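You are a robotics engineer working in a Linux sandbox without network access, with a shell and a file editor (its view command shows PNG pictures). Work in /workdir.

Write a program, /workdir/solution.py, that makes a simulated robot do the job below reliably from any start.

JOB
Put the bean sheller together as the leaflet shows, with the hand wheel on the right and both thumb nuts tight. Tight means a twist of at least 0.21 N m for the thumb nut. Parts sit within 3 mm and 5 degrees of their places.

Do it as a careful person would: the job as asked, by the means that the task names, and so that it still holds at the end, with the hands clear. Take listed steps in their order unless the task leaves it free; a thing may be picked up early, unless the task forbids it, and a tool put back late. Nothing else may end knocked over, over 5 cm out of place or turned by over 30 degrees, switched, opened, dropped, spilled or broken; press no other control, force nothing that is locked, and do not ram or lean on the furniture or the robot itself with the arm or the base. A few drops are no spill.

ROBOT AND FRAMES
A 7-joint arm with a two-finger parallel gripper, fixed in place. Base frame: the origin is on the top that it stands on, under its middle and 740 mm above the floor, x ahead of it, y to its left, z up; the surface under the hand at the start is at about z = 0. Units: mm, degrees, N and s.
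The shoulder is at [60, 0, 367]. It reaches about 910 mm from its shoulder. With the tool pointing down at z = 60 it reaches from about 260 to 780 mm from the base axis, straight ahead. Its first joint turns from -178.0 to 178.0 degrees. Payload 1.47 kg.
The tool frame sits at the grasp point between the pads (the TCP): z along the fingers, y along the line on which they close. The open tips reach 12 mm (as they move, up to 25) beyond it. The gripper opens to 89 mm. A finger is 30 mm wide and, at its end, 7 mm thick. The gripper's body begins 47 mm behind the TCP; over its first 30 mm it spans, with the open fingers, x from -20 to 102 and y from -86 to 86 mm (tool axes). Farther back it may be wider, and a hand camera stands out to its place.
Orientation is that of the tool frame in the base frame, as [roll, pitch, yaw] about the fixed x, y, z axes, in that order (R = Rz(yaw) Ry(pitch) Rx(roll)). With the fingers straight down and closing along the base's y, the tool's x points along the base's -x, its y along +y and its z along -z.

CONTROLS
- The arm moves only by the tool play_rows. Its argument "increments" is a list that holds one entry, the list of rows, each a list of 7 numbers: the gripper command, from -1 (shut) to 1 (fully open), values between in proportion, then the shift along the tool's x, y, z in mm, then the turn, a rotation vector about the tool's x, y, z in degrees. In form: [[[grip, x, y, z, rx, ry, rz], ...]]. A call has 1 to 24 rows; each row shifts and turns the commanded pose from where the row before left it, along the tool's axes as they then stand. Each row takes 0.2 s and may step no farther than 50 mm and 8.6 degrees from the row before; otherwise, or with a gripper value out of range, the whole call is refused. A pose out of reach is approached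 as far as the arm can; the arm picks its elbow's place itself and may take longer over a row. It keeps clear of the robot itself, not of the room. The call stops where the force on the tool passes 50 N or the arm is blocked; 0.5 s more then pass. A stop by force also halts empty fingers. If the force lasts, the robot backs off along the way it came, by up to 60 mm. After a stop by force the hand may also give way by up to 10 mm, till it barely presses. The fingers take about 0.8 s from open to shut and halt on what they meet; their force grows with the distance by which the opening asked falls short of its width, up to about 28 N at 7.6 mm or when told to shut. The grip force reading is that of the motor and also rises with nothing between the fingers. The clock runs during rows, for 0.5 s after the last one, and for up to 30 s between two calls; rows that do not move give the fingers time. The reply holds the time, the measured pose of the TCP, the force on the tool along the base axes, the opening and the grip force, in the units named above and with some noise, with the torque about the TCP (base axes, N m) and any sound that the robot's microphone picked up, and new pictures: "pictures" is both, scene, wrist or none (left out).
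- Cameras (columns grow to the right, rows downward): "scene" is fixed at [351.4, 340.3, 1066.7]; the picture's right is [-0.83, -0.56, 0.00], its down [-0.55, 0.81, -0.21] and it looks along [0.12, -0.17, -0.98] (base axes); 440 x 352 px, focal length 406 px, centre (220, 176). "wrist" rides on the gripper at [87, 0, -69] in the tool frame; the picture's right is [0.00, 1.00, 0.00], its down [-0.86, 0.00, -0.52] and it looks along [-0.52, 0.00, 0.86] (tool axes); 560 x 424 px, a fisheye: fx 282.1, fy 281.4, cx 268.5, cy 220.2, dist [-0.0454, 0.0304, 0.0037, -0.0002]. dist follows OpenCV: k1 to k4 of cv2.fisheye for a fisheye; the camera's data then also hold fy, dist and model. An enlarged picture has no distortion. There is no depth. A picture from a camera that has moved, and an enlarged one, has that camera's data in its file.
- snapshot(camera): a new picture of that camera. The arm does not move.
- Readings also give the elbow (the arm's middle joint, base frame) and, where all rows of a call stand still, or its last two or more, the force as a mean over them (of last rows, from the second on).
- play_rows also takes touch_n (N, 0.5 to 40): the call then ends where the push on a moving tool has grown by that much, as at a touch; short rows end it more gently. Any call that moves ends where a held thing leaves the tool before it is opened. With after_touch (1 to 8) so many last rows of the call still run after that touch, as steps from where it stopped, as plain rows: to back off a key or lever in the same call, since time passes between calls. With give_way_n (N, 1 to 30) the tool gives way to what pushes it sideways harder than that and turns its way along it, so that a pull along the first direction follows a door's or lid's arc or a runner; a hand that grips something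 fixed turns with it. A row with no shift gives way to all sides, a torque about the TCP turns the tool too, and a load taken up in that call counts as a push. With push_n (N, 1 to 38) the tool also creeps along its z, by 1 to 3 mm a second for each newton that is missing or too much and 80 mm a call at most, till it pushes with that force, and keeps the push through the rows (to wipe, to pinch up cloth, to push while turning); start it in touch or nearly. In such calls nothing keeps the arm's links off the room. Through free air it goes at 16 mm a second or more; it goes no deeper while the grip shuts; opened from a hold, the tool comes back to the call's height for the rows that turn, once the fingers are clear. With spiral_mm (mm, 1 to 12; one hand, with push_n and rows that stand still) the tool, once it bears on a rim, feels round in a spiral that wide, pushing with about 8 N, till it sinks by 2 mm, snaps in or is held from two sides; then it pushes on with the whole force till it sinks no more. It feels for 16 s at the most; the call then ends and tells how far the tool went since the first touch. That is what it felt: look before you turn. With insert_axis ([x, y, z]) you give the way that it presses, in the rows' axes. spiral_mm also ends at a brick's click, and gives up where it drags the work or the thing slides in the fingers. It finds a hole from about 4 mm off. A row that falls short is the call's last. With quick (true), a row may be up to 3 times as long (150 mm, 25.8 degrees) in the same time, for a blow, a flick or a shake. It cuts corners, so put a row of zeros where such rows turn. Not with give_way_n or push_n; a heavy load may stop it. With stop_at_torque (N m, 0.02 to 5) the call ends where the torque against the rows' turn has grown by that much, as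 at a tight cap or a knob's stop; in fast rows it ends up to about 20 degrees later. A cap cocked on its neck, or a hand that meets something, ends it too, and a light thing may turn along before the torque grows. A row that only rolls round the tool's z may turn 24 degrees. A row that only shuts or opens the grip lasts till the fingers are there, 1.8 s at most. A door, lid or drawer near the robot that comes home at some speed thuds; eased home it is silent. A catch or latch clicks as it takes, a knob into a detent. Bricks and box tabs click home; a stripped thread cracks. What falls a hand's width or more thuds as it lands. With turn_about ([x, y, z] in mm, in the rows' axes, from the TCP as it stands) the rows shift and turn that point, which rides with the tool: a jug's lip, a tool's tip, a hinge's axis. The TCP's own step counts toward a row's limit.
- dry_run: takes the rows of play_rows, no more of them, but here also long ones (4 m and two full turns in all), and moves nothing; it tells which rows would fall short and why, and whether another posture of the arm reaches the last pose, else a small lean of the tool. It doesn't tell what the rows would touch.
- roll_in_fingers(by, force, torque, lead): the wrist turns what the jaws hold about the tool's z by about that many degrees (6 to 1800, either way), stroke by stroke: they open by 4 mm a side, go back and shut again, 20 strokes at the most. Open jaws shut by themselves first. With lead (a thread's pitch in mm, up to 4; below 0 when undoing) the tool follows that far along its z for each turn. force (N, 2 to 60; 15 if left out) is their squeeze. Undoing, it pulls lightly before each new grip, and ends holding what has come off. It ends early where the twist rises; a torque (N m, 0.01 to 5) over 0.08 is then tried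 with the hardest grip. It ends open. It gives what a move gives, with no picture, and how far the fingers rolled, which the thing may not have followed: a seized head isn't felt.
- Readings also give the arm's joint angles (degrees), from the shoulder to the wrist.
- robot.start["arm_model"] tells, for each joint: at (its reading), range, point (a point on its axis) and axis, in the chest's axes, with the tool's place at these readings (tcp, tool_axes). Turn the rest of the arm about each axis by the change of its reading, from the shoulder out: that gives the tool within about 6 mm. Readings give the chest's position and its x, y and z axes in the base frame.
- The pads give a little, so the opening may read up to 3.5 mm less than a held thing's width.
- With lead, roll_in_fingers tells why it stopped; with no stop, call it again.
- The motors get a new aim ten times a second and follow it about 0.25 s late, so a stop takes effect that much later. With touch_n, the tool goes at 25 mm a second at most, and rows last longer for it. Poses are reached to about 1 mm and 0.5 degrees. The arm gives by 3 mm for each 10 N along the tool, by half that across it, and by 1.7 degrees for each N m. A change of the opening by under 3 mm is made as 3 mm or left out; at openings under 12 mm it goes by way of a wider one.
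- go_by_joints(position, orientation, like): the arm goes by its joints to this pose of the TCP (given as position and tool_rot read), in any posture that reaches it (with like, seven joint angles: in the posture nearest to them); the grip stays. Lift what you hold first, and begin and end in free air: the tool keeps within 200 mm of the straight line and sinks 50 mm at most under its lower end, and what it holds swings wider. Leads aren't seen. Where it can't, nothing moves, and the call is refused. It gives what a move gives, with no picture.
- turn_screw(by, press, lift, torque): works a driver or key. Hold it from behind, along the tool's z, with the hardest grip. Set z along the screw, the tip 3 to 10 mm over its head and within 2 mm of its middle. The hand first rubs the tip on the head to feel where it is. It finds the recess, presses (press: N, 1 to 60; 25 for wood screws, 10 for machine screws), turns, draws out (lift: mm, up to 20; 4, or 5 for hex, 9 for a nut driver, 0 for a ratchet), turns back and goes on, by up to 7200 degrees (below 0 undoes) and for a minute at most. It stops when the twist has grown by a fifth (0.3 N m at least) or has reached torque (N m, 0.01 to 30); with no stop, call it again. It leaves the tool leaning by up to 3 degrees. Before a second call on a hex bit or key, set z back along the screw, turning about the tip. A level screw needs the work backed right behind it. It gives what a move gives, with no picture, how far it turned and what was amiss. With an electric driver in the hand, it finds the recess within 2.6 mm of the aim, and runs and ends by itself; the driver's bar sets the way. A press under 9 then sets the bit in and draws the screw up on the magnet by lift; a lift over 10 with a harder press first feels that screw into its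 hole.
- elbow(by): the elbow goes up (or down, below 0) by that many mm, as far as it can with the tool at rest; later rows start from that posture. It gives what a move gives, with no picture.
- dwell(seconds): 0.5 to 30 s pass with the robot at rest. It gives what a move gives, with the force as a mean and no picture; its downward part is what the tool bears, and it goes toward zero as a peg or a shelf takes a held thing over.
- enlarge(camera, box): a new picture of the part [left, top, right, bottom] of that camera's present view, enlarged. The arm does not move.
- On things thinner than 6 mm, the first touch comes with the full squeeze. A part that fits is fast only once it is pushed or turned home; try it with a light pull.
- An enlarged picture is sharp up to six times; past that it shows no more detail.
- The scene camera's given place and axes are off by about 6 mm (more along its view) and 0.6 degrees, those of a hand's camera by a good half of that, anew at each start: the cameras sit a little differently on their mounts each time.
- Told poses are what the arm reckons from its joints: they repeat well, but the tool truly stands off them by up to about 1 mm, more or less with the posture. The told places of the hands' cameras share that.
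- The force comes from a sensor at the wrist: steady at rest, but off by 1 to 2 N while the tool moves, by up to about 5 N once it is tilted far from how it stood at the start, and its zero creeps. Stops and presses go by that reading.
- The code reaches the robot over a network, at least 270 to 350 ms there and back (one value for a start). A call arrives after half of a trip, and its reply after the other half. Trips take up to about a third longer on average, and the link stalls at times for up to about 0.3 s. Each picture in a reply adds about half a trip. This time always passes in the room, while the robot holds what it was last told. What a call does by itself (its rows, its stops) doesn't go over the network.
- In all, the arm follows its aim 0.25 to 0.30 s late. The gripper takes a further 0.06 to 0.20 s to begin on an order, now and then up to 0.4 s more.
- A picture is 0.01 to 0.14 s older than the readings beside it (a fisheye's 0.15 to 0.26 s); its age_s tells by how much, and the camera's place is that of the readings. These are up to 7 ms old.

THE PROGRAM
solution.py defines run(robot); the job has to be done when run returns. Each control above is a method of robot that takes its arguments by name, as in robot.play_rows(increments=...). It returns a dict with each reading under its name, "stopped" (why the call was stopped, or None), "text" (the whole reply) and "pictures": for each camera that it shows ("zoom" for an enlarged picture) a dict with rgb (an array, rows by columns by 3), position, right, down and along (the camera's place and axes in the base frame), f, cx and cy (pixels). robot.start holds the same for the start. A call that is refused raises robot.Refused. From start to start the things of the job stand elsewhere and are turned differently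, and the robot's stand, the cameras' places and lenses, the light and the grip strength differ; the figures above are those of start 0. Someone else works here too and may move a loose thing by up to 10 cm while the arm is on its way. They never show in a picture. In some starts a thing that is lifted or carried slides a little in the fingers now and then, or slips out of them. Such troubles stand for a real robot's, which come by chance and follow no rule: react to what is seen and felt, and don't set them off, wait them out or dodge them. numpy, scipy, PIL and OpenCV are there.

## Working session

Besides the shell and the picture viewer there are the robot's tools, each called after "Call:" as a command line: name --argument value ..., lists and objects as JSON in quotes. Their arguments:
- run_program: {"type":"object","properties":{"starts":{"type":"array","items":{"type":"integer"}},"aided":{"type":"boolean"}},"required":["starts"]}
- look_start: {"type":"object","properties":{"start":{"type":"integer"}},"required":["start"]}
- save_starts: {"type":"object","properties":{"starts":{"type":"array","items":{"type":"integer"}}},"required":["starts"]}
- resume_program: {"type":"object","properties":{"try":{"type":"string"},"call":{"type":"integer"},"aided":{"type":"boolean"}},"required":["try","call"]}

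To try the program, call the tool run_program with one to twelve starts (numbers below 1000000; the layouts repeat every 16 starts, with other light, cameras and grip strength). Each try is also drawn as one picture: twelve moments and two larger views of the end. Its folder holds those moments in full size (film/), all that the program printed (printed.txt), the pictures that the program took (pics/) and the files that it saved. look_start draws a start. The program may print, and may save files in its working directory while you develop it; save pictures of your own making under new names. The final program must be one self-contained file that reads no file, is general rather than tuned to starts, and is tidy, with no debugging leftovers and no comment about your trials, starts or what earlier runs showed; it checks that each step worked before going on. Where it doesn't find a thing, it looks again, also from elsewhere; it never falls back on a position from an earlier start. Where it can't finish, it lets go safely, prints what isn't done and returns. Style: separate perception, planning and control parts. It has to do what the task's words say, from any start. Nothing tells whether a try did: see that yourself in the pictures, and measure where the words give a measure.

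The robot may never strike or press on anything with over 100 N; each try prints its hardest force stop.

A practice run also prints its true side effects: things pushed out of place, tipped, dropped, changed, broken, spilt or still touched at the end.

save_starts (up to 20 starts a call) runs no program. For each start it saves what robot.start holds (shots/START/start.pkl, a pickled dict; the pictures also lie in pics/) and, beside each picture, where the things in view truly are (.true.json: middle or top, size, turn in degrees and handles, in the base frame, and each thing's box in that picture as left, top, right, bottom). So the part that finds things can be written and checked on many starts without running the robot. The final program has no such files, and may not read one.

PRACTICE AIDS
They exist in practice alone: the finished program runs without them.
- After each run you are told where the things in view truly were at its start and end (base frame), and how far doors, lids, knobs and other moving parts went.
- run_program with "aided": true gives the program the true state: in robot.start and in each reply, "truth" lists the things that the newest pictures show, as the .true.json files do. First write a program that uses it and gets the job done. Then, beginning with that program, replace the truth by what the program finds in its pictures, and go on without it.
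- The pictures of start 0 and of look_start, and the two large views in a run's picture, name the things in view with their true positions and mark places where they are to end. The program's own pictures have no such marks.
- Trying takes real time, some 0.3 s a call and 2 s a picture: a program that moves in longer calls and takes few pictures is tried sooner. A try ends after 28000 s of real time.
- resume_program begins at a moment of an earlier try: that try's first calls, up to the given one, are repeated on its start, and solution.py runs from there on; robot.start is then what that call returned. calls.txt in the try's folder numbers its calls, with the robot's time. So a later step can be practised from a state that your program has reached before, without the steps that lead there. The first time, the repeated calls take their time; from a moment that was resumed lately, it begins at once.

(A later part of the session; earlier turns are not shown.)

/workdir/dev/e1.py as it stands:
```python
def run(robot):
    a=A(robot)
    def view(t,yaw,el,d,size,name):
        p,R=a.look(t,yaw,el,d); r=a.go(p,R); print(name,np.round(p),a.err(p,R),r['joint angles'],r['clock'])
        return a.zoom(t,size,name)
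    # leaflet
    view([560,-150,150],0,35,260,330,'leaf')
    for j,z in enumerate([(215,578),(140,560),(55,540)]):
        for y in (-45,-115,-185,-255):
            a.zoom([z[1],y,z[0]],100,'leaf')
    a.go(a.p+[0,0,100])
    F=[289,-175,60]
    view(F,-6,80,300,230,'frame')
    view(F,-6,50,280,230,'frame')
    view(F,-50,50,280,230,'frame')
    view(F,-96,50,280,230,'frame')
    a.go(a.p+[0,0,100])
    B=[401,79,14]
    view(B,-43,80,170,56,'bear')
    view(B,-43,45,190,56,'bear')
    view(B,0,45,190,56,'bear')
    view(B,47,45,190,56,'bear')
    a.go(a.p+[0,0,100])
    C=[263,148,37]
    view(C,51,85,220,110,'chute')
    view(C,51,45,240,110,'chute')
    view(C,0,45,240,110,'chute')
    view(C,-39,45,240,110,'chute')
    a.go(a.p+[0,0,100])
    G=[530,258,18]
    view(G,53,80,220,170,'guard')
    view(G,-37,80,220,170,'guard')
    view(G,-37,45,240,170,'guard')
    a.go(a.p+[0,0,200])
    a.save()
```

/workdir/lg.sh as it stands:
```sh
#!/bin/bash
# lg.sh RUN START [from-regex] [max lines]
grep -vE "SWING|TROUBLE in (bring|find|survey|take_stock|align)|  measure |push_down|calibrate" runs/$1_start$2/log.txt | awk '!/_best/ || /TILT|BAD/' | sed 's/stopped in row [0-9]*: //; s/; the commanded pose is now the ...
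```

Call:
run_program --starts '[200,201,202,203,204,206,207,209]' --aided true

```text
start 200: the program ran to its end; ended at 1550 s after 936 calls; force stops 1, the hardest at 50 N; side effects: none; picture: runs/034_start200/film.png
truly, at the start (base frame, mm): sheller frame middle [286.0, 217.0, 63.0], turned -6.0 degrees; roller bearing middle [408.0, 576.0, 14.0], turned 69.0 degrees; roller bearing middle [303.0, 613.0, 14.0], turned -179.0 degrees; roller bearing middle [440.0, 259.0, 14.0], turned -116.0 degrees; roller bearing middle [238.0, 453.0, 14.0], turned 98.0 degrees; drive roller middle [190.0, -13.0, 22.0], turned 94.0 degrees; pressure roller middle [314.0, -46.0, 36.0], turned -93.0 degrees; feed chute middle [268.0, 373.0, 37.0], turned -129.0 degrees; finger guard middle [417.0, 484.0, 18.0], turned -151.0 degrees; thumb nut middle [343.0, 95.0, 9.0], turned -128.0 degrees; thumb nut middle [464.0, -57.0, 9.0], turned -95.0 degrees; sheller leaflet middle [576.0, 200.0, 133.0], turned -90.0 degrees
truly, at the end (base frame, mm): sheller frame middle [286.0, 217.0, 63.0], turned -6.0 degrees; roller bearing middle [347.0, 221.0, 58.0], turned 174.0 degrees; roller bearing middle [227.0, 233.0, 58.0], turned 174.0 degrees; roller bearing middle [227.0, 233.0, 86.0], turned 174.0 degrees; drive roller middle [294.0, 226.0, 63.0], turned -6.0 degrees; pressure roller middle [288.0, 227.0, 91.0], turned 175.0 degrees; feed chute middle [283.0, 188.0, 51.0], turned -5.0 degrees; finger guard middle [288.0, 230.0, 119.0], turned -5.0 degrees; thumb nut middle [348.0, 241.0, 122.0], turned 97.0 degrees; thumb nut middle [229.0, 253.0, 122.0], turned -13.0 degrees; sheller leaflet middle [576.0, 200.0, 133.0], turned -90.0 degrees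; roller rest middle [278.0, -45.0, 20.0], turned -93.0 degrees
chute: the chute slipped out of the fingers
The bean sheller is assembled and both thumb nuts are tight.

start 201: the program ran to its end; ended at 1381 s after 907 calls; force stops 0; side effects: none; picture: runs/034_start201/film.png
truly, at the start (base frame, mm): sheller frame middle [363.0, 138.0, 63.0], turned 171.0 degrees; roller bearing middle [508.0, -50.0, 14.0], turned 94.0 degrees; roller bearing middle [509.0, 25.0, 14.0], turned -134.0 degrees; roller bearing middle [581.0, 1.0, 14.0], turned 20.0 degrees; roller bearing middle [571.0, 118.0, 14.0], turned -168.0 degrees; drive roller middle [86.0, -246.0, 21.0], turned -144.0 degrees; pressure roller middle [211.0, -372.0, 36.0], turned -140.0 degrees; feed chute middle [480.0, 246.0, 37.0], turned 115.0 degrees; finger guard middle [674.0, 83.0, 18.0], turned 48.0 degrees; thumb nut middle [280.0, -237.0, 9.0], turned -39.0 degrees; thumb nut middle [359.0, -207.0, 9.0], turned -8.0 degrees
truly, at the end (base frame, mm): sheller frame middle [364.0, 138.0, 63.0], turned 171.0 degrees; roller bearing middle [303.0, 137.0, 86.0], turned 171.0 degrees; drive roller middle [354.0, 129.0, 63.0], turned 171.0 degrees; pressure roller middle [363.0, 128.0, 91.0], turned 171.0 degrees; feed chute middle [369.0, 168.0, 51.0], turned 171.0 degrees; finger guard middle [363.0, 125.0, 119.0], turned 171.0 degrees; thumb nut middle [418.0, 99.0, 122.0], turned -21.0 degrees; thumb nut middle [300.0, 118.0, 122.0], turned 137.0 degrees
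guard: the guard slipped out of the fingers
right thumb nut: the thumb nut slipped out of the fingers
The bean sheller is assembled and both thumb nuts are tight.

start 202: the program ran to its end; ended at 1491 s after 934 calls; force stops 0; side effects: none; picture: runs/034_start202/film.png
truly, at the start (base frame, mm): sheller frame middle [396.0, 130.0, 63.0], turned 36.0 degrees; roller bearing middle [607.0, 164.0, 14.0], turned 172.0 degrees; roller bearing middle [596.0, 74.0, 14.0], turned 104.0 degrees; roller bearing middle [641.0, 236.0, 14.0], turned 147.0 degrees; roller bearing middle [689.0, 320.0, 14.0], turned 105.0 degrees; drive roller middle [251.0, -24.0, 36.0], turned -165.0 degrees; pressure roller middle [278.0, -92.0, 36.0], turned -165.0 degrees; feed chute middle [545.0, 218.0, 37.0], turned 35.0 degrees; finger guard middle [800.0, 311.0, 18.0], turned 27.0 degrees; thumb nut middle [435.0, -114.0, 9.0], turned -145.0 degrees; thumb nut middle [449.0, -294.0, 9.0], turned -15.0 degrees; sheller leaflet middle [658.0, -77.0, 133.0], turned -135.0 degrees; roller rest middle [268.0, -56.0, 20.0], turned -165.0 degrees
truly, at the end (base frame, mm): sheller frame middle [397.0, 130.0, 63.0], turned 36.0 degrees; roller bearing middle [439.0, 174.0, 58.0], turned 36.0 degrees; roller bearing middle [439.0, 174.0, 87.0], turned 36.0 degrees; drive roller middle [398.0, 144.0, 63.0], turned 36.0 degrees; feed chute middle [414.0, 106.0, 51.0], turned 36.0 degrees; finger guard middle [389.0, 139.0, 119.0], turned 37.0 degrees; thumb nut middle [331.0, 118.0, 122.0], turned 69.0 degrees; thumb nut middle [427.0, 190.0, 122.0], turned -102.0 degrees; roller rest middle [269.0, -57.0, 20.0], turned -164.0 degrees; sheller leaflet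 middle [658.0, -77.0, 133.0], turned -135.0 degrees
right upper bearing: the bearing slipped out of the fingers
The bean sheller is assembled and both thumb nuts are tight.

start 203: the program ran to its end; ended at 1582 s after 961 calls; force stops 0; side effects: none; picture: runs/034_start203/film.png
truly, at the start (base frame, mm): sheller frame middle [316.0, -117.0, 63.0], turned -142.0 degrees; roller bearing middle [620.0, 33.0, 14.0], turned -177.0 degrees; roller bearing middle [246.0, -9.0, 14.0], turned 15.0 degrees; roller bearing middle [238.0, 127.0, 14.0], turned -165.0 degrees; roller bearing middle [518.0, -37.0, 14.0], turned -159.0 degrees; drive roller middle [90.0, -204.0, 36.0], turned -124.0 degrees; pressure roller middle [154.0, -237.0, 36.0], turned -124.0 degrees; feed chute middle [474.0, 123.0, 37.0], turned 115.0 degrees; finger guard middle [698.0, 117.0, 18.0], turned -129.0 degrees; thumb nut middle [176.0, -360.0, 9.0], turned 177.0 degrees; thumb nut middle [135.0, -426.0, 9.0], turned -176.0 degrees; roller rest middle [124.0, -217.0, 20.0], turned -124.0 degrees; sheller leaflet middle [530.0, -292.0, 133.0], turned -135.0 degrees; onion powder jar middle [-37.0, -566.0, 41.0], turned -128.0 degrees; celery salt jar middle [-93.0, -509.0, 41.0], turned -138.0 degrees
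truly, at the end (base frame, mm): sheller frame middle [316.0, -117.0, 63.0], turned -142.0 degrees; roller bearing middle [275.0, -162.0, 86.0], turned 38.0 degrees; drive roller middle [316.0, -129.0, 63.0], turned -142.0 degrees; feed chute middle [298.0, -94.0, 51.0], turned 38.0 degrees; finger guard middle [323.0, -127.0, 119.0], turned -142.0 degrees; thumb nut middle [287.0, -177.0, 122.0], turned 160.0 degrees; thumb nut middle [381.0, -103.0, 122.0], turned -159.0 degrees; roller rest middle [124.0, -217.0, 20.0], turned -124.0 degrees; sheller leaflet middle [530.0, -292.0, 133.0], turned -135.0 degrees
drive roller: the drive roller slipped out of the fingers
left upper bearing: the bearing slipped out of the fingers
right thumb nut: the fingers missed the thumb nut
The bean sheller is assembled and both thumb nuts are tight.

start 204: the program ran to its end; ended at 1231 s after 822 calls; force stops 1, the hardest at 50 N; side effects: none; picture: runs/034_start204/film.png
truly, at the start (base frame, mm): sheller frame middle [287.0, 116.0, 63.0], turned -102.0 degrees; roller bearing middle [173.0, 362.0, 14.0], turned -12.0 degrees; roller bearing middle [200.0, 449.0, 14.0], turned 9.0 degrees; roller bearing middle [425.0, 145.0, 14.0], turned -71.0 degrees; roller bearing middle [415.0, 65.0, 14.0], turned -150.0 degrees; drive roller middle [274.0, -101.0, 36.0], turned -99.0 degrees; pressure roller middle [347.0, -104.0, 36.0], turned -99.0 degrees; feed chute middle [256.0, 608.0, 37.0], turned 162.0 degrees; finger guard middle [290.0, 316.0, 18.0], turned -75.0 degrees; thumb nut middle [435.0, -30.0, 9.0], turned 56.0 degrees; thumb nut middle [561.0, -110.0, 9.0], turned -62.0 degrees; roller rest middle [311.0, -99.0, 20.0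], turned -99.0 degrees; sheller leaflet middle [583.0, 155.0, 133.0], turned -91.0 degrees; onion powder jar middle [374.0, -426.0, 41.0], turned -83.0 degrees
truly, at the end (base frame, mm): sheller frame middle [287.0, 116.0, 63.0], turned -103.0 degrees; drive roller middle [296.0, 107.0, 63.0], turned -103.0 degrees; pressure roller middle [297.0, 114.0, 91.0], turned -102.0 degrees; feed chute middle [258.0, 123.0, 51.0], turned -103.0 degrees; finger guard middle [299.0, 113.0, 119.0], turned -102.0 degrees; thumb nut middle [329.0, 169.0, 122.0], turned -81.0 degrees; thumb nut middle [303.0, 51.0, 122.0], turned 78.0 degrees; roller rest middle [310.0, -99.0, 20.0], turned -99.0 degrees; sheller leaflet middle [583.0, 155.0, 133.0], turned -91.0 degrees
pressure roller: it stands 3 mm too high
The bean sheller is assembled and both thumb nuts are tight.

start 206: the program ran to its end; ended at 4540 s after 2077 calls; force stops 0; side effects: none; picture: runs/034_start206/film.png
truly, at the start (base frame, mm): sheller frame middle [322.0, 250.0, 63.0], turned -90.0 degrees; roller bearing middle [296.0, 404.0, 14.0], turned 49.0 degrees; roller bearing middle [437.0, 254.0, 14.0], turned 126.0 degrees; roller bearing middle [351.0, 114.0, 14.0], turned -163.0 degrees; roller bearing middle [208.0, 350.0, 14.0], turned -147.0 degrees; drive roller middle [320.0, -13.0, 36.0], turned -117.0 degrees; pressure roller middle [388.0, -38.0, 36.0], turned -117.0 degrees; feed chute middle [403.0, 408.0, 37.0], turned -7.0 degrees; finger guard middle [421.0, 654.0, 18.0], turned 70.0 degrees; thumb nut middle [443.0, 197.0, 9.0], turned 114.0 degrees; thumb nut middle [428.0, 106.0, 9.0], turned 148.0 degrees; sheller leaflet middle [576.0, 250.0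, 133.0], turned -90.0 degrees
truly, at the end (base frame, mm): sheller frame middle [322.0, 250.0, 63.0], turned -90.0 degrees; roller bearing middle [319.0, 222.0, 31.0], turned -37.0 degrees; roller bearing middle [332.0, 310.0, 86.0], turned -90.0 degrees; roller bearing middle [332.0, 190.0, 58.0], turned -90.0 degrees; roller bearing middle [332.0, 310.0, 58.0], turned 90.0 degrees; drive roller middle [333.0, 243.0, 63.0], turned -90.0 degrees; pressure roller middle [388.0, -38.0, 36.0], turned -117.0 degrees; feed chute middle [403.0, 408.0, 37.0], turned -7.0 degrees; finger guard middle [421.0, 654.0, 18.0], turned 70.0 degrees; thumb nut middle [443.0, 197.0, 9.0], turned 114.0 degrees; thumb nut middle [428.0, 106.0, 9.0], turned 148.0 degrees; sheller leaflet middle [576.0, 250.0, 133.0], turned -90.0 degrees
right lower bearing: the bearing slipped out of the fingers
left upper bearing: the bearing slipped out of the fingers
right upper bearing: no bearing is within reach
right upper bearing: no bearing is within reach
right upper bearing: no bearing is within reach
right upper bearing: no bearing is within reach
right upper bearing: no bearing is within reach
right upper bearing: no bearing is within reach
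right upper bearing: no bearing is within reach
right upper bearing: no bearing is within reach
Not done: right upper bearing, pressure roller, chute, guard, left thumb nut, right thumb nut

start 207: the program ran to its end; ended at 1223 s after 781 calls; force stops 0; side effects: none; picture: runs/034_start207/film.png
truly, at the start (base frame, mm): sheller frame middle [350.0, 175.0, 63.0], turned 99.0 degrees; roller bearing middle [380.0, 437.0, 14.0], turned 85.0 degrees; roller bearing middle [421.0, 370.0, 14.0], turned 26.0 degrees; roller bearing middle [346.0, 340.0, 14.0], turned -174.0 degrees; roller bearing middle [214.0, 292.0, 14.0], turned 7.0 degrees; drive roller middle [240.0, -85.0, 36.0], turned -74.0 degrees; pressure roller middle [307.0, -58.0, 36.0], turned -74.0 degrees; feed chute middle [242.0, 374.0, 37.0], turned -154.0 degrees; finger guard middle [494.0, 531.0, 18.0], turned -153.0 degrees; thumb nut middle [383.0, -49.0, 9.0], turned 175.0 degrees; thumb nut middle [464.0, -22.0, 9.0], turned -175.0 degrees; sheller leaflet middle [582.0, 227.0, 133.0], turned -90.0 degrees
truly, at the end (base frame, mm): sheller frame middle [350.0, 175.0, 63.0], turned 100.0 degrees; roller bearing middle [331.0, 232.0, 58.0], turned 99.0 degrees; roller bearing middle [331.0, 232.0, 86.0], turned 99.0 degrees; drive roller middle [339.0, 181.0, 63.0], turned 100.0 degrees; pressure roller middle [341.0, 173.0, 91.0], turned 99.0 degrees; feed chute middle [380.0, 180.0, 51.0], turned 99.0 degrees; finger guard middle [338.0, 174.0, 119.0], turned 100.0 degrees; thumb nut middle [331.0, 111.0, 122.0], turned -24.0 degrees; thumb nut middle [311.0, 229.0, 122.0], turned -135.0 degrees; sheller leaflet middle [582.0, 227.0, 133.0],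 turned -90.0 degrees; roller rest middle [272.0, -68.0, 20.0], turned -74.0 degrees
The bean sheller is assembled and both thumb nuts are tight.

start 209: the program ran to its end; ended at 1367 s after 827 calls; force stops 0; side effects: none; picture: runs/034_start209/film.png
truly, at the start (base frame, mm): sheller frame middle [316.0, 246.0, 63.0], turned -69.0 degrees; roller bearing middle [147.0, 248.0, 14.0], turned 61.0 degrees; roller bearing middle [328.0, 618.0, 14.0], turned -85.0 degrees; roller bearing middle [192.0, 432.0, 14.0], turned -94.0 degrees; drive roller middle [266.0, -93.0, 36.0], turned -78.0 degrees; pressure roller middle [335.0, -70.0, 36.0], turned -78.0 degrees; feed chute middle [212.0, 584.0, 37.0], turned 102.0 degrees; finger guard middle [344.0, 484.0, 18.0], turned 31.0 degrees; thumb nut middle [323.0, 34.0, 9.0], turned -3.0 degrees; thumb nut middle [446.0, -121.0, 9.0], turned -17.0 degrees; sheller leaflet middle [526.0, 169.0, 133.0], turned -90.0 degrees; roller rest middle [299.0, -78.0, 20.0], turned -78.0 degrees
truly, at the end (base frame, mm): sheller frame middle [316.0, 247.0, 63.0], turned -69.0 degrees; roller bearing middle [304.0, 306.0, 86.0], turned 111.0 degrees; roller bearing middle [304.0, 306.0, 58.0], turned -69.0 degrees; drive roller middle [328.0, 243.0, 63.0], turned -69.0 degrees; feed chute middle [288.0, 236.0, 51.0], turned 111.0 degrees; finger guard middle [328.0, 250.0, 119.0], turned -69.0 degrees; thumb nut middle [365.0, 201.0, 122.0], turned -121.0 degrees; thumb nut middle [322.0, 313.0, 122.0], turned 146.0 degrees; sheller leaflet middle [526.0, 169.0, 133.0], turned -90.0 degrees; roller rest middle [300.0, -78.0, 20.0], turned -78.0 degrees
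The bean sheller is assembled and both thumb nuts are tight.
```

```bash
cd /workdir && ./lg.sh 034 206 "SEAT left upper" 50 230
```

```text
#428 p96 SEAT left upper bearing 759.2
#439 p98 STOP play_rows the held thing left the tool [-0.2, 0.5, -0.6] [418.5, 242.3, 143.8] 0.0
#439 p98 TROUBLE in pick the bearing slipped out of the fingers
#477 p110 inspect [-1.6 0.4 5.1 3.5 2.5 -0.3] 0.28 []
#559 p137 survey 1044.0 lacking [bearing] frame 0 1 1 0 0 kept 6 clutter 231 192
#572 p139 pick [447 255 14.] lean 0 tilt 10 cost 0.9 spare 9 w 19.1 18.9 [23 4 8 144 6 23 -23.]
#574 p140 measure_load [-0.4 -0.5 -0 -0 -0.1 -0.2] [0.85]
#579 p141 measure_load [0 0.3 -0.5 0.2 -0.1 0.1] [0.81]
#584 p143 align [0.3 -0.3 0.3 0.3 0.2 0 ] [-0.1 -0.5 0.5 -0 0.1 0.1] [0.79, 0.79]
#597 p143 sink_to [-0.2 -0.8 -0.1] 13
#614 p144 measure_load [-0.4 0.2 -0.1 0.6 -0.7 -0.2] [0.8]
#627 p144 slide_in True aside 0.0 4.4:6 4.6:8 5.2:11 5.2:16/5 5.3:18/3 5.4:21/0 9.5:17/-1 9.8:19/4 11.1:20/3
#632 p146 inspect [-0.3 -0.6 0.6 -0.8 0.4 0.3] 0.78 [(86.0, 0)]
#632 p146 SEAT right upper bearing 1153.3
#670 p158 inspect [2 -0.3 -1.2 -1.5 -3.5 1.8] 0.36 []
#688 p164 _best bearing 3 [314 227 34.] 0.69 0.45 0.30 t77 -> t77 0 1 6 1 77 TILT {name: roller bearing, centre: [319.0, 222.0, 31.0], size: [19.0, 34.0, 28.0], yaw: -37.0, tilt: 78, foot_top_z: [11.0, 51.0]} BAD
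#688 p164 survey 1249.9 lacking [] frame -1 1 -0 0 0 kept 6 clutter 224 192
#726 p176 inspect [1.8 -0.3 -0.9 -1.7 -2.7 1.4] 0.35 []
#834 p212 inspect [1.7 0 -1.3 -1.1 -2.6 1.3] 0.34 []
#940 p248 inspect [1.9 -0.6 -1.3 -2.1 -3.4 2 ] 0.37 []
#976 p260 _best bearing 3 [315 227 32.] 0.72 0.48 0.35 t77 | 0.36 0.14 0.30 t99 -> t77 0 1 6 1 77 TILT {name: roller bearing, centre: [319.0, 222.0, 31.0], size: [19.0, 34.0, 28.0], yaw: -37.0, tilt: 78, foot_top_z: [11.0, 51.0]} 
#976 p260 survey 1893.5 lacking [] frame -1 1 -0 0 0 kept 6 clutter 140 276
#1014 p272 inspect [2.1 -0.6 -0.7 -2.1 -3.6 2.3] 0.36 []
#1122 p308 inspect [1.6 -0.2 -1.1 -1.4 -2.3 1.3] 0.34 []
#1131 p311 _best bearing 3 [316 220 28.] 0.74 0.72 0.25 t77 -> t77 0 1 5 1 77 TILT {name: roller bearing, centre: [319.0, 222.0, 31.0], size: [19.0, 34.0, 28.0], yaw: -37.0, tilt: 78, foot_top_z: [11.0, 51.0]} BAD
#1131 p311 survey 2245.7 lacking [] frame -1 1 -0 0 0 kept 6 clutter 204 192
#1169 p323 inspect [1.8 -1 -2 -3 -3.8 1.8] 0.38 []
#1276 p359 inspect [1.6 -0.7 -1.8 -2.5 -2.8 2 ] 0.37 []
#1285 p362 _best bearing 3 [316 221 29.] 0.72 0.72 0.30 t77 -> t77 0 1 6 1 77 TILT {name: roller bearing, centre: [319.0, 222.0, 31.0], size: [19.0, 34.0, 28.0], yaw: -37.0, tilt: 78, foot_top_z: [11.0, 51.0]} BAD
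#1285 p362 survey 2602.3 lacking [] frame -1 1 -0 0 0 kept 6 clutter 209 192
#1323 p374 inspect [2 -0.5 -1.1 -1.8 -3.6 2.2] 0.37 []
#1430 p410 inspect [1.3 -1 -2.4 -3.2 -2.8 1.6] 0.4 []
#1538 p446 inspect [1.8 -0.5 -2.1 -2.3 -3.8 2.3] 0.36 []
#1574 p458 _best bearing 3 [313 227 35.] 0.68 0.34 0.33 t77 -> t77 0 1 6 1 77 TILT {name: roller bearing, centre: [319.0, 222.0, 31.0], size: [19.0, 34.0, 28.0], yaw: -37.0, tilt: 78, foot_top_z: [11.0, 51.0]} BAD
#1574 p458 survey 3285.8 lacking [] frame -1 1 -0 0 0 kept 6 clutter 142 276
#1612 p470 inspect [1.9 -0.3 -1.1 -1.5 -2.9 1.5] 0.36 []
#1719 p506 inspect [1.9 -0.6 -1.2 -2 -3.3 2.3] 0.36 []
#1827 p542 inspect [1.9 -0.9 -1.7 -2.9 -4.1 2.1] 0.39 []
#1893 p563 _best bearing 3 [317 221 26.] 0.73 0.71 0.29 t78 -> t78 0 1 6 1 78 TILT {name: roller bearing, centre: [319.0, 222.0, 31.0], size: [19.0, 34.0, 28.0], yaw: -37.0, tilt: 78, foot_top_z: [11.0, 51.0]} BAD
#1893 p563 survey 4053.5 lacking [] frame -1 1 -0 0 0 kept 6 clutter 142 276
#1931 p575 inspect [1.7 -0 -1.2 -0.9 -2.7 1.9] 0.36 []
#2038 p611 inspect [1.5 -0.3 -0.9 -1.5 -1.6 1.3] 0.37 []
#2075 p623 _best bearing 3 [314 226 33.] 0.67 0.47 0.23 t77 -> t77 0 1 6 1 77 TILT {name: roller bearing, centre: [319.0, 222.0, 31.0], size: [19.0, 34.0, 28.0], yaw: -37.0, tilt: 78, foot_top_z: [11.0, 51.0]} BAD
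#2075 p623 survey 4506.3 lacking [] frame -1 1 -0 0 0 kept 6 clutter 202 192
#2077 p623 END 4539.8 cpu 1421 MB 534
```

View /workdir/runs/034_start206/film.png

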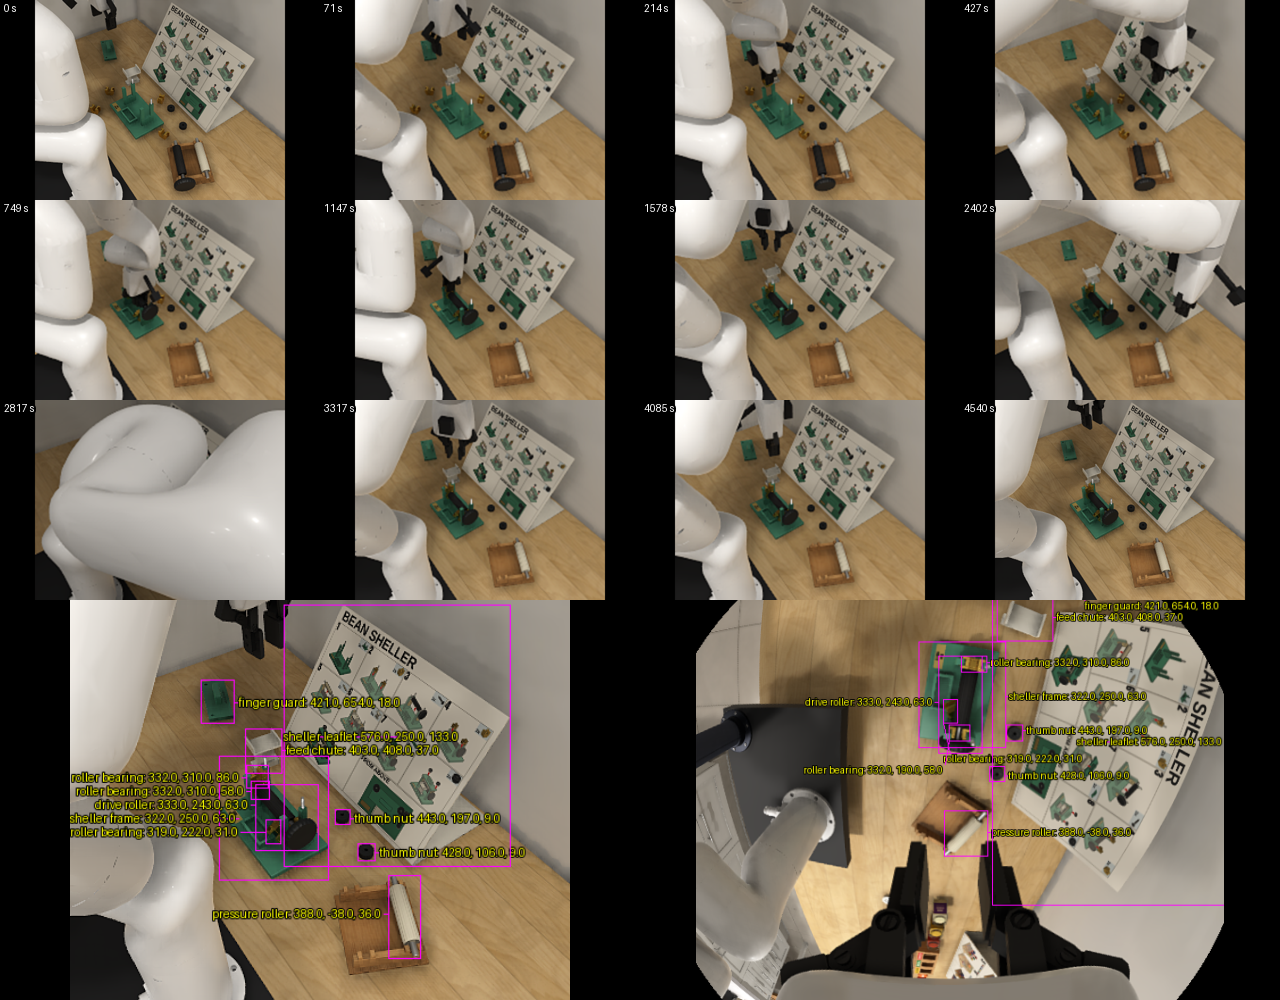

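```bash
cd /workdir && ./lg.sh 034 206 "." 48 260; for s in 200 201 202 203 204 206 207 209; do echo $s $(tail -1 runs/034_start$s/log.txt) $(stat -c %y runs/034_start$s/log.txt | cut -c12-19); done
```

```text
#0 p-1 SEAT left lower bearing 0.0
#43 p12 _best frame 1 [319 245 62.] 0.60 0.91 0.76 t0 | 0.37 0.88 0.67 t0 -> t0 -3 -5 0 0 0 BAD
#98 p29 survey 172.1 lacking [] frame -0 1 -0 0 0 kept 0 clutter 193 192
#109 p31 pick [207 351 14.] lean 0 tilt 0 cost 0.0 spare 25 w 19.1 19.2 [67 -2 -0 147 -0 35 -56.]
#111 p32 measure_load [-0.2 0.1 0.1 0 -0.9 -0.7] [0.86]
#115 p33 measure_load [-0.4 -0.1 0.2 -0.1 0.3 0.1] [0.86]
#120 p35 align [-0.2 -0.3 -0.3 0.1 0.1 0.1] [-0.3 -0.1 0.3 -0 0 -0 ] [0.84, 0.69]
#129 p35 sink_to [0.1 -0 -0.7] 9
#146 p36 measure_load [0.4 -0.3 0 0.2 0.1 0.2] [0.84]
#164 p36 slide_in True aside 0.0 4.8:8 5.0:10 6.1:14 6.6:15/2 7.3:17/1 8.5:19/1 9.4:19/0 11.1:18/2
#169 p38 inspect [0.2 -0.2 -0.6 -0.7 -0.6 0.2] 0.85 [(58.0, 0)]
#169 p38 SEAT right lower bearing 276.4
#180 p40 pick [295 405 14.] lean 0 tilt 0 cost 0.1 spare 23 w 19.1 19.2 [60 13 -0 128 -0 39 -80.]
#182 p41 measure_load [-0.7 0.2 -0.2 -0.2 -0.3 -0.7] [0.85]
#184 p41 STOP go_by_joints the held thing left the tool [0.8, -1.2, -1.0] [334.2, 271.5, 186.4] 0.0
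#223 p53 inspect [0.1 0.5 14.9 0.3 1.8 -0.5] 0.3 []
#296 p77 survey 566.2 lacking [bearing] frame -1 1 -0 0 0 kept 9 clutter 229 192
#308 p79 pick [351 115 14.] lean 0 tilt 0 cost 0.8 spare 9 w 19.1 18.9 [22 -14 0 160 0 35 94.]
#310 p80 measure_load [0.2 -0.1 -0.1 0.4 -0 -0.5] [0.84]
#314 p81 measure_load [-0.2 -0.6 0.6 -0.2 0 0.2] [0.86]
#319 p83 align [0.2 0.3 -0.3 0.1 -0 0.1] [0.3 0.2 0.3 0 -0 0.1] [0.85, 0.6]
#328 p83 sink_to [-0.1 -0.1 -0.2] 9
#345 p84 measure_load [0.1 -0.6 -0.2 0 -0.1 0 ] [0.83]
#362 p84 slide_in True aside 0.0 4.7:7 4.8:9 5.4:11 5.9:13 7.4:16/-1 8.1:17/1 9.2:17/-3 10.9:17/-4 12.8:17/0
#367 p86 inspect [0.2 -0.1 -0.3 -0.6 -0.5 0.6] 0.88 [(58.0, 0)]
#367 p86 SEAT drive roller 674.2
#379 p88 pick [319 -14 37.] lean 0 tilt 0 cost 0.2 spare 17 w 27.1 26.7 [-5 -29 0 170 0 40 111.]
#381 p89 measure_load [0 0.4 -0.8 0.2 -0.1 -0.2] [0.63, 0.62, 0.63]
#385 p90 measure_load [-0.7 -0.5 0.3 0.2 0.1 0.1] [0.63, 0.63, 0.63]
#390 p92 align [0.4 0.4 0.1 0.1 -0 -0 ] [0.2 -0.6 -0.2 0 0 -0.2] 0.66
#402 p92 sink_to [0.6 -0.5 -0.7] 12
#403 p92 lower False [-0.2 0.2 20.1 -0 -0.1 0.3] [0 -0 -0.] [38 10 3 152 -1 19 130.]
#406 p93 align [-0.2 0.1 -0.1 0.4 -0.1 -0.1] [0 -0 0.1 0 0 -0 ] 0.67
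#412 p93 sink_to [-0.3 0.2 -0.2] 6
#413 p93 lower False [0.2 0.6 19.8 0.1 0.3 0.1] [-1 -0 1.] [37 10 3 152 0 19 130.]
#416 p94 align [0.2 0 -0.2 0.2 0.1 -0 ] [-0.3 -0 -0 0 0 0 ] 0.68
#422 p94 sink_to [0.2 -0.1 0.4] 6
#423 p94 lower True [-0.1 0.1 1.4 0.3 0.1 -0 ] [-0 0 0.] [38 14 2 151 -0 16 130.]
#428 p96 inspect [-0.3 0.5 0.8 0.9 0.3 0.1] 0.69 [(63.0, 8)]
#428 p96 SEAT left upper bearing 759.2
#439 p98 STOP play_rows the held thing left the tool [-0.2, 0.5, -0.6] [418.5, 242.3, 143.8] 0.0
#439 p98 TROUBLE in pick the bearing slipped out of the fingers
#477 p110 inspect [-1.6 0.4 5.1 3.5 2.5 -0.3] 0.28 []
#559 p137 survey 1044.0 lacking [bearing] frame 0 1 1 0 0 kept 6 clutter 231 192
#572 p139 pick [447 255 14.] lean 0 tilt 10 cost 0.9 spare 9 w 19.1 18.9 [23 4 8 144 6 23 -23.]
#574 p140 measure_load [-0.4 -0.5 -0 -0 -0.1 -0.2] [0.85]
#579 p141 measure_load [0 0.3 -0.5 0.2 -0.1 0.1] [0.81]
#584 p143 align [0.3 -0.3 0.3 0.3 0.2 0 ] [-0.1 -0.5 0.5 -0 0.1 0.1] [0.79, 0.79]
200 #936 p152 END 1549.9 cpu 123 MB 528 06:59:57
201 #907 p162 END 1380.8 cpu 76 MB 389 06:55:39
202 #934 p147 END 1491.0 cpu 79 MB 435 06:59:11
203 #961 p176 END 1582.0 cpu 87 MB 389 06:59:42
204 #822 p132 END 1230.7 cpu 69 MB 417 06:51:32
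206 #2077 p623 END 4539.8 cpu 1421 MB 534 08:02:13
207 #781 p123 END 1222.6 cpu 56 MB 465 06:51:24
209 #827 p128 END 1366.9 cpu 91 MB 448 06:55:59
```

```bash
cd /workdir && cat src/24_chart.py; cat pv.py e1.py lib.py
```

```text
# --------------------------------------------------------------------------
# Perception: colours, and a chart of the table from many pictures
# --------------------------------------------------------------------------

WOOD, GREEN, BRASS, BROWN, BLACK, PALE, OTHER, UNSEEN = range(8)
LABELS = {"green": GREEN, "brass": BRASS, "brown": BROWN, "black": BLACK,
          "grey": PALE, "cream": PALE, "white": PALE, "steel": PALE}


def hues(rgb):
    """Red and blue against green, in logarithms, which shade does not change and a colour cast only shifts."""
    logs = np.log(rgb + 6.0)
    return logs[..., [0, 2]] - logs[..., [1]]


class Palette:
    """Sorts pixels into the job's materials by how their hue differs from the table's."""
    HUES = [(WOOD, (0, 0)), (GREEN, (-0.68, 0.12)), (BROWN, (0.13, -0.08)), (PALE, (-0.14, 0.25)),
            (BRASS, (0.13, -0.48)), (BRASS, (-0.33, -0.62)), (BRASS, (0.25, -1.2))]  # brass mirrors green and itself
    SCALE = np.array([1, 0.45])

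    def __init__(self, views):
        ring = np.vstack([circle(SHOULDER * X, radius) for radius in range(220, 420, 8)])
        ring = ring[ring[:, 0] > 100]
        seen = [hues(view.sample(pixels[view.shows(pixels, 10)][None]))[0]
                for view in views if view.shows(pixels := view.project(ring), 10).any()]
        seen = np.vstack(seen)
        alike = np.linalg.norm((seen[::7, None] - seen) * self.SCALE, axis=2) < 0.03
        self.table = np.median(seen[alike[alike.sum(1).argmax()]], axis=0)

    def labels(self, view):
        hue = (hues(view.smooth) - self.table) * self.SCALE
        wood = hue[np.linalg.norm(hue, axis=-1) < 0.07]
        if wood.size > 0.2 * hue.size:
            hue -= np.median(wood, axis=0)
        misses = np.array([np.linalg.norm(hue - self.SCALE * own, axis=-1) for _, own in self.HUES])
        labels = np.array([label for label, _ in self.HUES], np.uint8)[misses.argmin(0)]
        labels[misses.min(0) > 0.3] = OTHER
        light = view.smooth.mean(-1)
        usual = np.percentile(light[labels == WOOD] if (labels == WOOD).mean() > 0.05 else light, 60)
        labels[(labels == PALE) & (light < 0.47 * usual)] = BLACK
        labels[(labels == WOOD) & (light < 0.25 * usual)] = BLACK
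        labels[(view.smooth[..., 0] > 240) & (hue[..., 1] < -0.05)] = BRASS  # it shines beyond the camera's range
        glare = (labels == PALE) & (view.smooth[..., 0] > 232) & (hue[..., 1] < 0.085)
        fringe = (labels == PALE) & grown(labels == GREEN, 2)
        labels[glare | fringe | view.outside | grown(silhouette(view.hidden_by + ROBOT_BASE, view), 4)] = UNSEEN
        return labels


def grown(mask, pixels):
    return cv2.dilate(mask.astype(np.uint8), np.ones((2 * pixels + 1,) * 2)) > 0


def silhouette(bodies, camera, label=None):
    """The pixels that (shape, pose) pairs cover, or only their pieces of one material."""
    mask = np.zeros(camera.size[::-1], np.uint8)
    for shape, place in bodies:
        for piece, colour in zip(shape.pieces if camera.fisheye is None else shape.wires, shape.colours):
            points = carry(place, piece)
            points = points[carry(inverse(camera.camera), points)[:, 2] > 5]
            if len(points) > 2 and label in (None, LABELS[colour]):
                pixels = np.clip(camera.project(points), -5000, 5000)
                cv2.fillConvexPoly(mask, cv2.convexHull(np.round(pixels * 8).astype(np.int32)), 1, shift=3)
    return mask > 0


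def strike_out(labels, view, bodies):
    """Take the pixels that known (shape, pose) pairs account for out of a picture's labels."""
    for shape, place in bodies:
        margin = int(2 * view.pixels_per_mm(place[:3, 3])) + 3
        for label in {LABELS[colour] for colour in shape.colours}:
            covered = grown(silhouette([(shape, place)], view, label), margin)
            labels[covered & ((labels == label) | (shape is LEAFLET.shape))] = UNSEEN


def best_match(evidence, inside, rim):
    """Where a mask has most evidence inside it and least on a rim round it: the contrast and the mask's corner."""
    ring = grown(inside, rim) & ~inside
    template = (inside / inside.sum() - ring / ring.sum()).astype(np.float32)
    _, contrast, _, corner = cv2.minMaxLoc(cv2.matchTemplate(evidence.astype(np.float32), template, cv2.TM_CCORR))
    return contrast, np.array(corner)


def agreement(thing, views, labels):
    """The share of a thing's silhouette that has its colour in the views, less that share just outside."""
    own, counts = LABELS[thing.kind.colour], np.zeros((2, 2))
    for view, image in zip(views, labels):
        inside = silhouette([thing.body], view, own)
        ring = grown(inside, int(2 * view.pixels_per_mm(thing.middle)) + 2) & ~inside
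        counts += [[(image[zone] == own).sum(), (image[zone] != UNSEEN).sum()] for zone in (inside, ring)]
    inside, outside = counts[:, 0] / np.maximum(counts[:, 1], 1)
    return inside - outside


class Evidence:
    """Where a view shows a kind's colour, at a size at which its silhouettes are quickly matched."""
    RIM, BORDER = 4, 30

    def __init__(self, kind, view, labels, middle):
        self.shape, self.own = kind.shape, LABELS[kind.colour]
        self.camera = view.resized(32 / (kind.shape.radius * view.pixels_per_mm(middle)))
        shares = np.where(labels == UNSEEN, 0.4, labels == self.own).astype(np.float32)
        self.shares = np.pad(cv2.resize(shares, tuple(self.camera.size), interpolation=cv2.INTER_AREA),
                             self.BORDER, constant_values=0.4)

    def match(self, place):
        """The best contrast of a pose's silhouette anywhere in the picture, and the ray through its middle there."""
        mask, pixel = silhouette([(self.shape, place)], self.camera, self.own), self.camera.project(carry(place, self.shape.middle))
        if not mask.any():
            return 0.0, self.camera.rays(pixel)
        left, top, width, height = cv2.boundingRect(mask.astype(np.uint8))
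        contrast, corner = best_match(self.shares, np.pad(mask[top:top + height, left:left + width], self.RIM), self.RIM)
        return contrast, self.camera.rays(pixel + corner + self.RIM - self.BORDER - (left, top))


def shifted_to_suit(kind, place, evidences):
    """A pose moved to where its silhouettes suit the views, keeping its height if there is but one; and its contrast."""
    middle = carry(place, kind.shape.middle)
    contrasts, rays = zip(*(evidence.match(place) for evidence in evidences))
    across = [np.eye(3) - np.outer(ray, ray) for ray in rays] + [1e-5 * np.diag(Z)]
    points = [evidence.camera.camera[:3, 3] for evidence in evidences] + [middle]
    crossing = np.linalg.solve(sum(across), sum(matrix @ point for matrix, point in zip(across, points)))
    apart = max(np.linalg.norm(matrix @ (crossing - point)) for matrix, point in zip(across, points))
    return np.mean(contrasts) - 0.5 * apart / kind.shape.radius, pose(crossing - middle) @ place


def likely_places(kind, poses, evidences, yaw_step, count):
    """Turn poses about the vertical and shift them to suit the views' colours; the best few that differ."""
    matches = [shifted_to_suit(kind, kind.turned(place, Z, yaw), evidences)
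               for place in poses for yaw in range(0, 360, yaw_step)]
    chosen = []
    for contrast, place in sorted(matches, key=lambda match: -match[0]):
        if contrast > 0.15 and len(chosen) < count and all(kind.angle_apart(place, other) > 30 for other in chosen):
            chosen.append(place)
    return chosen


def tumbled_places(kind, spot, evidences):
    """The likeliest poses for a part that lies anyhow near a spot."""
    for stride, yaw_step, count in ((3, 45, 1), (1, 20, 8)):
        poses = [pose(spot) @ attitude @ pose(-kind.shape.middle) for attitude in kind.tumbled[::stride]]
        places = likely_places(kind, poses, evidences, yaw_step, count)
        spot = carry(places[0], kind.shape.middle) if places else spot
    for place in places:
        best, place = shifted_to_suit(kind, place, evidences)
        for step, axis, way in itertools.product((7, 4, 2), (Z, X, Y), (-1, 1)):
            contrast, turned = shifted_to_suit(kind, kind.turned(place, axis, way * step), evidences)
            if contrast > best + 0.003:
                best, place = contrast, turned
        yield place


class Chart:
    """The table as a grid of cells, with what each wide picture shows on and over them."""
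    CELL = 4.0
    TALLEST = 280

    def __init__(self, views, palette):
        self.views, self.palette, self.known = views, palette, []
        self.labels = [palette.labels(view) for view in views]
        xs, ys = np.meshgrid(np.arange(-500, 1100, self.CELL), np.arange(-1000, 1000, self.CELL))
        self.cells = np.stack([xs, ys, 0 * xs], -1)
        self.sights, self.layers = self._sights(self.cells), []
        self.bare = (self._read(self.labels, self.sights) == WOOD).any(0)
        self.edges = self._table_edges()
        self.on_table = self._within(self.cells, 8)
        self.walls = [edge for edge in self.edges if self._is_wall(*edge)]
        for view, labels in zip(views, self.labels):
            self._strike_out_walls(labels, view)
        self.add_layers(self.on_table, (10, 22, 36, 55))

    def add_layers(self, area, levels):
        """Have things looked for at these heights over an area of cells."""
        self.layers += [(level, area, self._sights(self.cells[area] + level * Z)) for level in levels]

    def _within(self, points, margin):
        return np.all([points @ normal > offset + margin for normal, offset in self.edges], axis=0)

    def _is_wall(self, normal, offset):
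        """Whether an edge is far from the robot's side of the table, and more than the limit of sight."""
        beyond = self._within(self.cells, -40) & (self.cells @ normal < offset - 10)
        seen = self._read(self.labels, [sight[beyond] for sight in self.sights])
        return offset < -350 and (seen == PALE).any(0).sum() > 0.3 * beyond.sum()

    def _strike_out_walls(self, labels, view):
        rows, columns = np.nonzero(labels == PALE)
        beyond = ~self._within(view.on_level(np.c_[columns, rows], 0), 8)
        labels[rows[beyond], columns[beyond]] = UNSEEN

    def _sights(self, points):
        """For each view, the index of each point's pixel; that of the dark corner for points that it shows badly."""
        sights = []
        for view in self.views:
            pixels, way = np.round(view.project(points)).astype(np.int32), points - view.camera[:3, 3]
            shown = view.shows(pixels) & (np.linalg.norm(way[..., :2], axis=-1) < -2 * way[..., 2])
            sights.append(np.where(shown, pixels[..., 1] * view.size[0] + pixels[..., 0], 0).astype(np.int32))
        return sights

    @staticmethod
    def _read(images, sights):
        return np.array([image.ravel()[sight] for image, sight in zip(images, sights)])

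    def _table_edges(self):
        """The sides of the rectangle round the wide stretches of bare table, each as (inward normal, offset)."""
        disc = cv2.getStructuringElement(cv2.MORPH_ELLIPSE, (17, 17))
        _, patches, sizes, _ = cv2.connectedComponentsWithStats(cv2.morphologyEx(self.bare.astype(np.uint8), cv2.MORPH_OPEN, disc))
        areas = sizes[1:, cv2.CC_STAT_AREA]
        points = self.cells[np.isin(patches, 1 + np.flatnonzero(areas > 0.15 * areas.max()))]
        angle = cv2.minAreaRect(points[:, :2].astype(np.float32))[2]
        normals = [turn(Z, angle + quarter)[:3, 0] for quarter in (0, 90, 180, 270)]
        return [(normal, np.sort(points @ normal)[40]) for normal in normals]

    def claim(self, bodies):
        """Put the pixels of recognised (shape, pose) pairs down to them, so that they count for nothing else."""
        self.known += bodies
        for view, labels in zip(self.views, self.labels):
            strike_out(labels, view, bodies)

    def _unclaimed(self, view):
        labels = self.palette.labels(view)
        self._strike_out_walls(labels, view)
        strike_out(labels, view, self.known)
        return labels

    def _best(self, kind, fits, views, labels):
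        """The thing for the fit that edges, colours and what it rests on bear out best; None if none convinces."""
        def merit(fit):
            thing, skin = Thing(kind, fit.place), carry(fit.place, kind.shape.skin)
            gap = min([skin[:, 2].min()] + [shape.distance(carry(inverse(place), skin)).min() for shape, place in self.known])
            close, wide = agreement(thing, views, labels), agreement(thing, self.views, self.labels)
            return fit.support + close + wide - np.clip(0.08 * (abs(gap) - 2), 0, 0.25) if wide > 0.22 else 0

        merits = [merit(fit) if fit.support > 0.35 else 0 for fit in fits]
        if max(merits, default=0) < 1.3:
            return None
        return Thing(kind, kind.settled(fits[np.argmax(merits)].place, 5, 4))

    def _resting_fits(self, kind, attitudes, spot, views, evidence, riders):
        """Fits for a thing that lies near a spot in one of these attitudes; the evidence is the first view's."""
        for attitude in attitudes:
            for place in likely_places(kind, [shift(*spot[:2]) @ attitude], [evidence], 10, 3):
                place = search(kind.shape, place, views[0], self.known + riders(place), 8, 8)
                yield refine(kind.shape, place, views, self.known + riders(place), ON_TABLE)

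    def standing(self, kind, spot, view, riders):
        """The thing of this kind that a close view shows upright near a spot, or None.

        `riders` gives the (shape, pose) pairs that are built into it, for a pose of the thing.
        """
        labels, attitudes = self._unclaimed(view), [kind.lying(kind.resting[0]), *kind.cradled]
        fits = self._resting_fits(kind, attitudes, spot, [view], Evidence(kind, view, labels, spot), riders)
        return self._best(kind, list(fits), [view], [labels])

    def fallen(self, kind, spot, views):
        """The part of this kind that several close views show in any attitude near a spot, or None."""
        labels, attitudes = [self._unclaimed(view) for view in views], [*map(kind.lying, kind.resting), *kind.cradled]
        evidences = [Evidence(kind, view, image, spot) for view, image in zip(views, labels)]
        fits = [refine(kind.shape, place, views, self.known, Leeway((6, 6, 6), (15, 15, 15)), (3, 2, 1.4, 1, 0.7, 0.4))
                for place in tumbled_places(kind, spot, evidences)]
        fits += self._resting_fits(kind, attitudes, spot, views, evidences[0], lambda place: [])
        return self._best(kind, fits, views, labels)

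    def spots(self, kind):
        """Patches of cells where the pictures agree on this kind's colour, with their size against its own."""
        length, width, _ = kind.shape.high - kind.shape.low
        found = []
        for level, area, sights in self.layers:
            seen, agreed = self._read(self.labels, sights), np.zeros(area.shape, np.uint8)
            votes = (seen == LABELS[kind.colour]).sum(0)
            agreed[area] = (votes >= 2) & (votes >= 0.6 * (seen != UNSEEN).sum(0))
            agreed = cv2.morphologyEx(agreed, cv2.MORPH_OPEN, np.ones((2, 2)))
            count, patches = cv2.connectedComponents(cv2.morphologyEx(agreed, cv2.MORPH_CLOSE, np.ones((3, 3))))
            found += [self.cells[patches == number] + level * Z for number in range(1, count)]
        sized = [(cells, len(cells) * self.CELL ** 2 / (length * width)) for cells in found]
        return [(cells, size) for cells, size in sized if 0.1 < size < 6]

    def leaflets(self):
        """The leaflets that stand along the table's edges, found from the patches of table that they hide."""
        known = self.on_table & (self._read(self.labels, self.sights) != UNSEEN).any(0)
        evidence, half, found = np.where(self.bare, 0, np.where(known, 1, 0.4)), 64, []
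        nearby = self.cells[:2 * half + 1, :2 * half + 1] - self.cells[half, half]

        def footprint(points):
            return (np.abs(points[..., :2]) < LEAFLET.shape.high[:2]).all(-1)

        def match(normal, offset, skew):
            facing, strip = turn(Z, heading(normal) + 90 + skew), evidence * (self.cells @ normal - offset < 320)
            contrast, (column, row) = best_match(np.pad(strip, half, constant_values=0.4),
                                                 footprint(nearby @ facing[:3, :3]), 3)
            return contrast, pose(self.cells[row, column]) @ facing

        for _ in range(3):
            contrast, place = max((match(*edge, skew) for edge in self.edges for skew in range(-12, 13, 2)),
                                  key=lambda entry: entry[0])
            if contrast < 0.5:
                break
            evidence[footprint(carry(inverse(place), self.cells))] = 0
            found.append(Thing(LEAFLET, refine(LEAFLET.shape, place, self.views, (), Leeway((8, 8, 0.3), (0.1, 0.1, 2))).place))
        return found

    def clutter(self):
        """Blocks, as (shape, pose) pairs, that stand for all on the table that is not claimed."""
        seen = self._read(self.labels, self.sights)
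        claimed = [grown(silhouette(self.known, view), 4) for view in self.views]
        hidden = (seen != WOOD) & (seen != UNSEEN) & ~self._read(claimed, self.sights)
        taken = (hidden.sum(0) >= 2) & ~self.bare & self.on_table
        feet = self.cells[cv2.morphologyEx(taken.astype(np.uint8), cv2.MORPH_OPEN, np.ones((3, 3))) > 0]
        levels = np.arange(20, self.TALLEST + 1, 20)
        clear = (self._read(self.labels, self._sights(feet[:, None] + levels[:, None] * Z)) == WOOD).any(0)
        heights = np.where(clear.any(1), levels[clear.argmax(1)], self.TALLEST)
        tiles, tile_of = np.unique(feet // 32, axis=0, return_inverse=True)
        blocks = []
        for members in (tile_of.ravel() == tile for tile in range(len(tiles))):
            low, high = feet[members].min(0) - self.CELL, feet[members].max(0) + self.CELL
            corners = box((low[0], high[0]), (low[1], high[1]), (0, heights[members].max()))
            blocks.append((Shape([("grey", corners)]), np.eye(4)))
        return blocks
# pv.py RUN i j k ... -> v/pv.png
from lib import *
S=load(sys.argv[1]);ims=[]
for i in map(int,sys.argv[2:]):
    im=S[i]['rgb'];k=min(500/im.shape[1],400/im.shape[0]);im=cv2.resize((255*(im/255)**.8).astype(np.uint8),None,fx=k,fy=k,interpolation=cv2.INTER_AREA)
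    cv2.putText(im,f"{i} {S[i]['tag']}",(5,18),0,.55,(255,0,0),2);ims.append(im)
save('pv',grid(ims,3))
from st import *
run=sys.argv[1];S=load(run);st=states(run)
sv=[s for s in st if s[0]=='survey'][-1]
pal=Palette.__new__(Palette);pal.table=sv[4];print(pal.table)
COL=np.array([(200,160,110),(0,200,0),(255,255,0),(140,60,0),(0,0,0),(255,255,255),(255,0,255),(60,60,160)],np.uint8)
ims=[]
for i in map(int,sys.argv[2:]):
    v=view(S[i],sv[3]['mount']);ims+=[text(fitim(v.rgb.copy(),400,330),str(i)),fitim(COL[pal.labels(v)],400,330)]
save('e1',grid(ims,4))
import glob,pickle,sys,time
for _f in sorted(glob.glob('/workdir/src/*.py')): exec(compile(open(_f).read(),_f,'exec'))
np.set_printoptions(suppress=True,precision=2,linewidth=170)
def calls(pat):
    f=open(glob.glob(f'/workdir/runs/{pat}/calls.pkl')[0],'rb')
    while True:
        try: yield pickle.load(f)
        except (EOFError,pickle.UnpicklingError): return
def load(pat):
    if glob.glob(f'/workdir/runs/{pat}/shots.pkl'): return pickle.load(open(glob.glob(f'/workdir/runs/{pat}/shots.pkl')[0],'rb'))
    S=[];n=-1
    for name,k,r,tag in calls(pat):
        if r is None: continue
        n+=1
        if 'position' in r: l=r
        if n: S+=[dict(p,call=n,tag=tag,truth=r.get('truth'),tool=pose(l['position'],Rotation.from_euler('xyz',l['tool_rot'],degrees=True).as_matrix()),opening=l['grip_width']) for p in r.get('pictures',{}).values()]
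    return S
def save(name,rgb): cv2.imwrite(f'/workdir/v/{name}.png',np.ascontiguousarray(np.clip(rgb,0,255).astype(np.uint8)[...,::-1]))
def grid(ims,cols):
    h=max(i.shape[0] for i in ims);w=max(i.shape[1] for i in ims)
    W=np.zeros((h*((len(ims)+cols-1)//cols),w*cols,3),np.uint8)
    for k,i in enumerate(ims): W[k//cols*h:k//cols*h+i.shape[0],k%cols*w:k%cols*w+i.shape[1]]=np.clip(i,0,255)
    return W
def P(x,y,yaw,z=0): return shift(x,y,z)@turn(Z,yaw)
def PT(t,z=0): return P(t['centre'][0],t['centre'][1],t['yaw'],z)
def overlay(v,bodies,k=1.0,gamma=.8,col=(255,0,0),others=()):
    im=cv2.resize((255*(v.rgb/255)**gamma).astype(np.uint8),None,fx=k,fy=k,interpolation=cv2.INTER_CUBIC)
    for sh,T in bodies:
        L=outline(sh,T,v,[b for b in bodies if b[1] is not T]+list(others),spacing=4/k)
        for u in (v.project(carry(T,L.points))+.5)*k-.5: cv2.circle(im,tuple(np.round(u*8).astype(int)),6,col,-1,cv2.LINE_AA,3)
    return im
def truth_of(S):
    out={}
    for p in S:
        for t in p.get('truth') or []: out[(t['name'],tuple(t['centre']))]=t
    return list(out.values())
```

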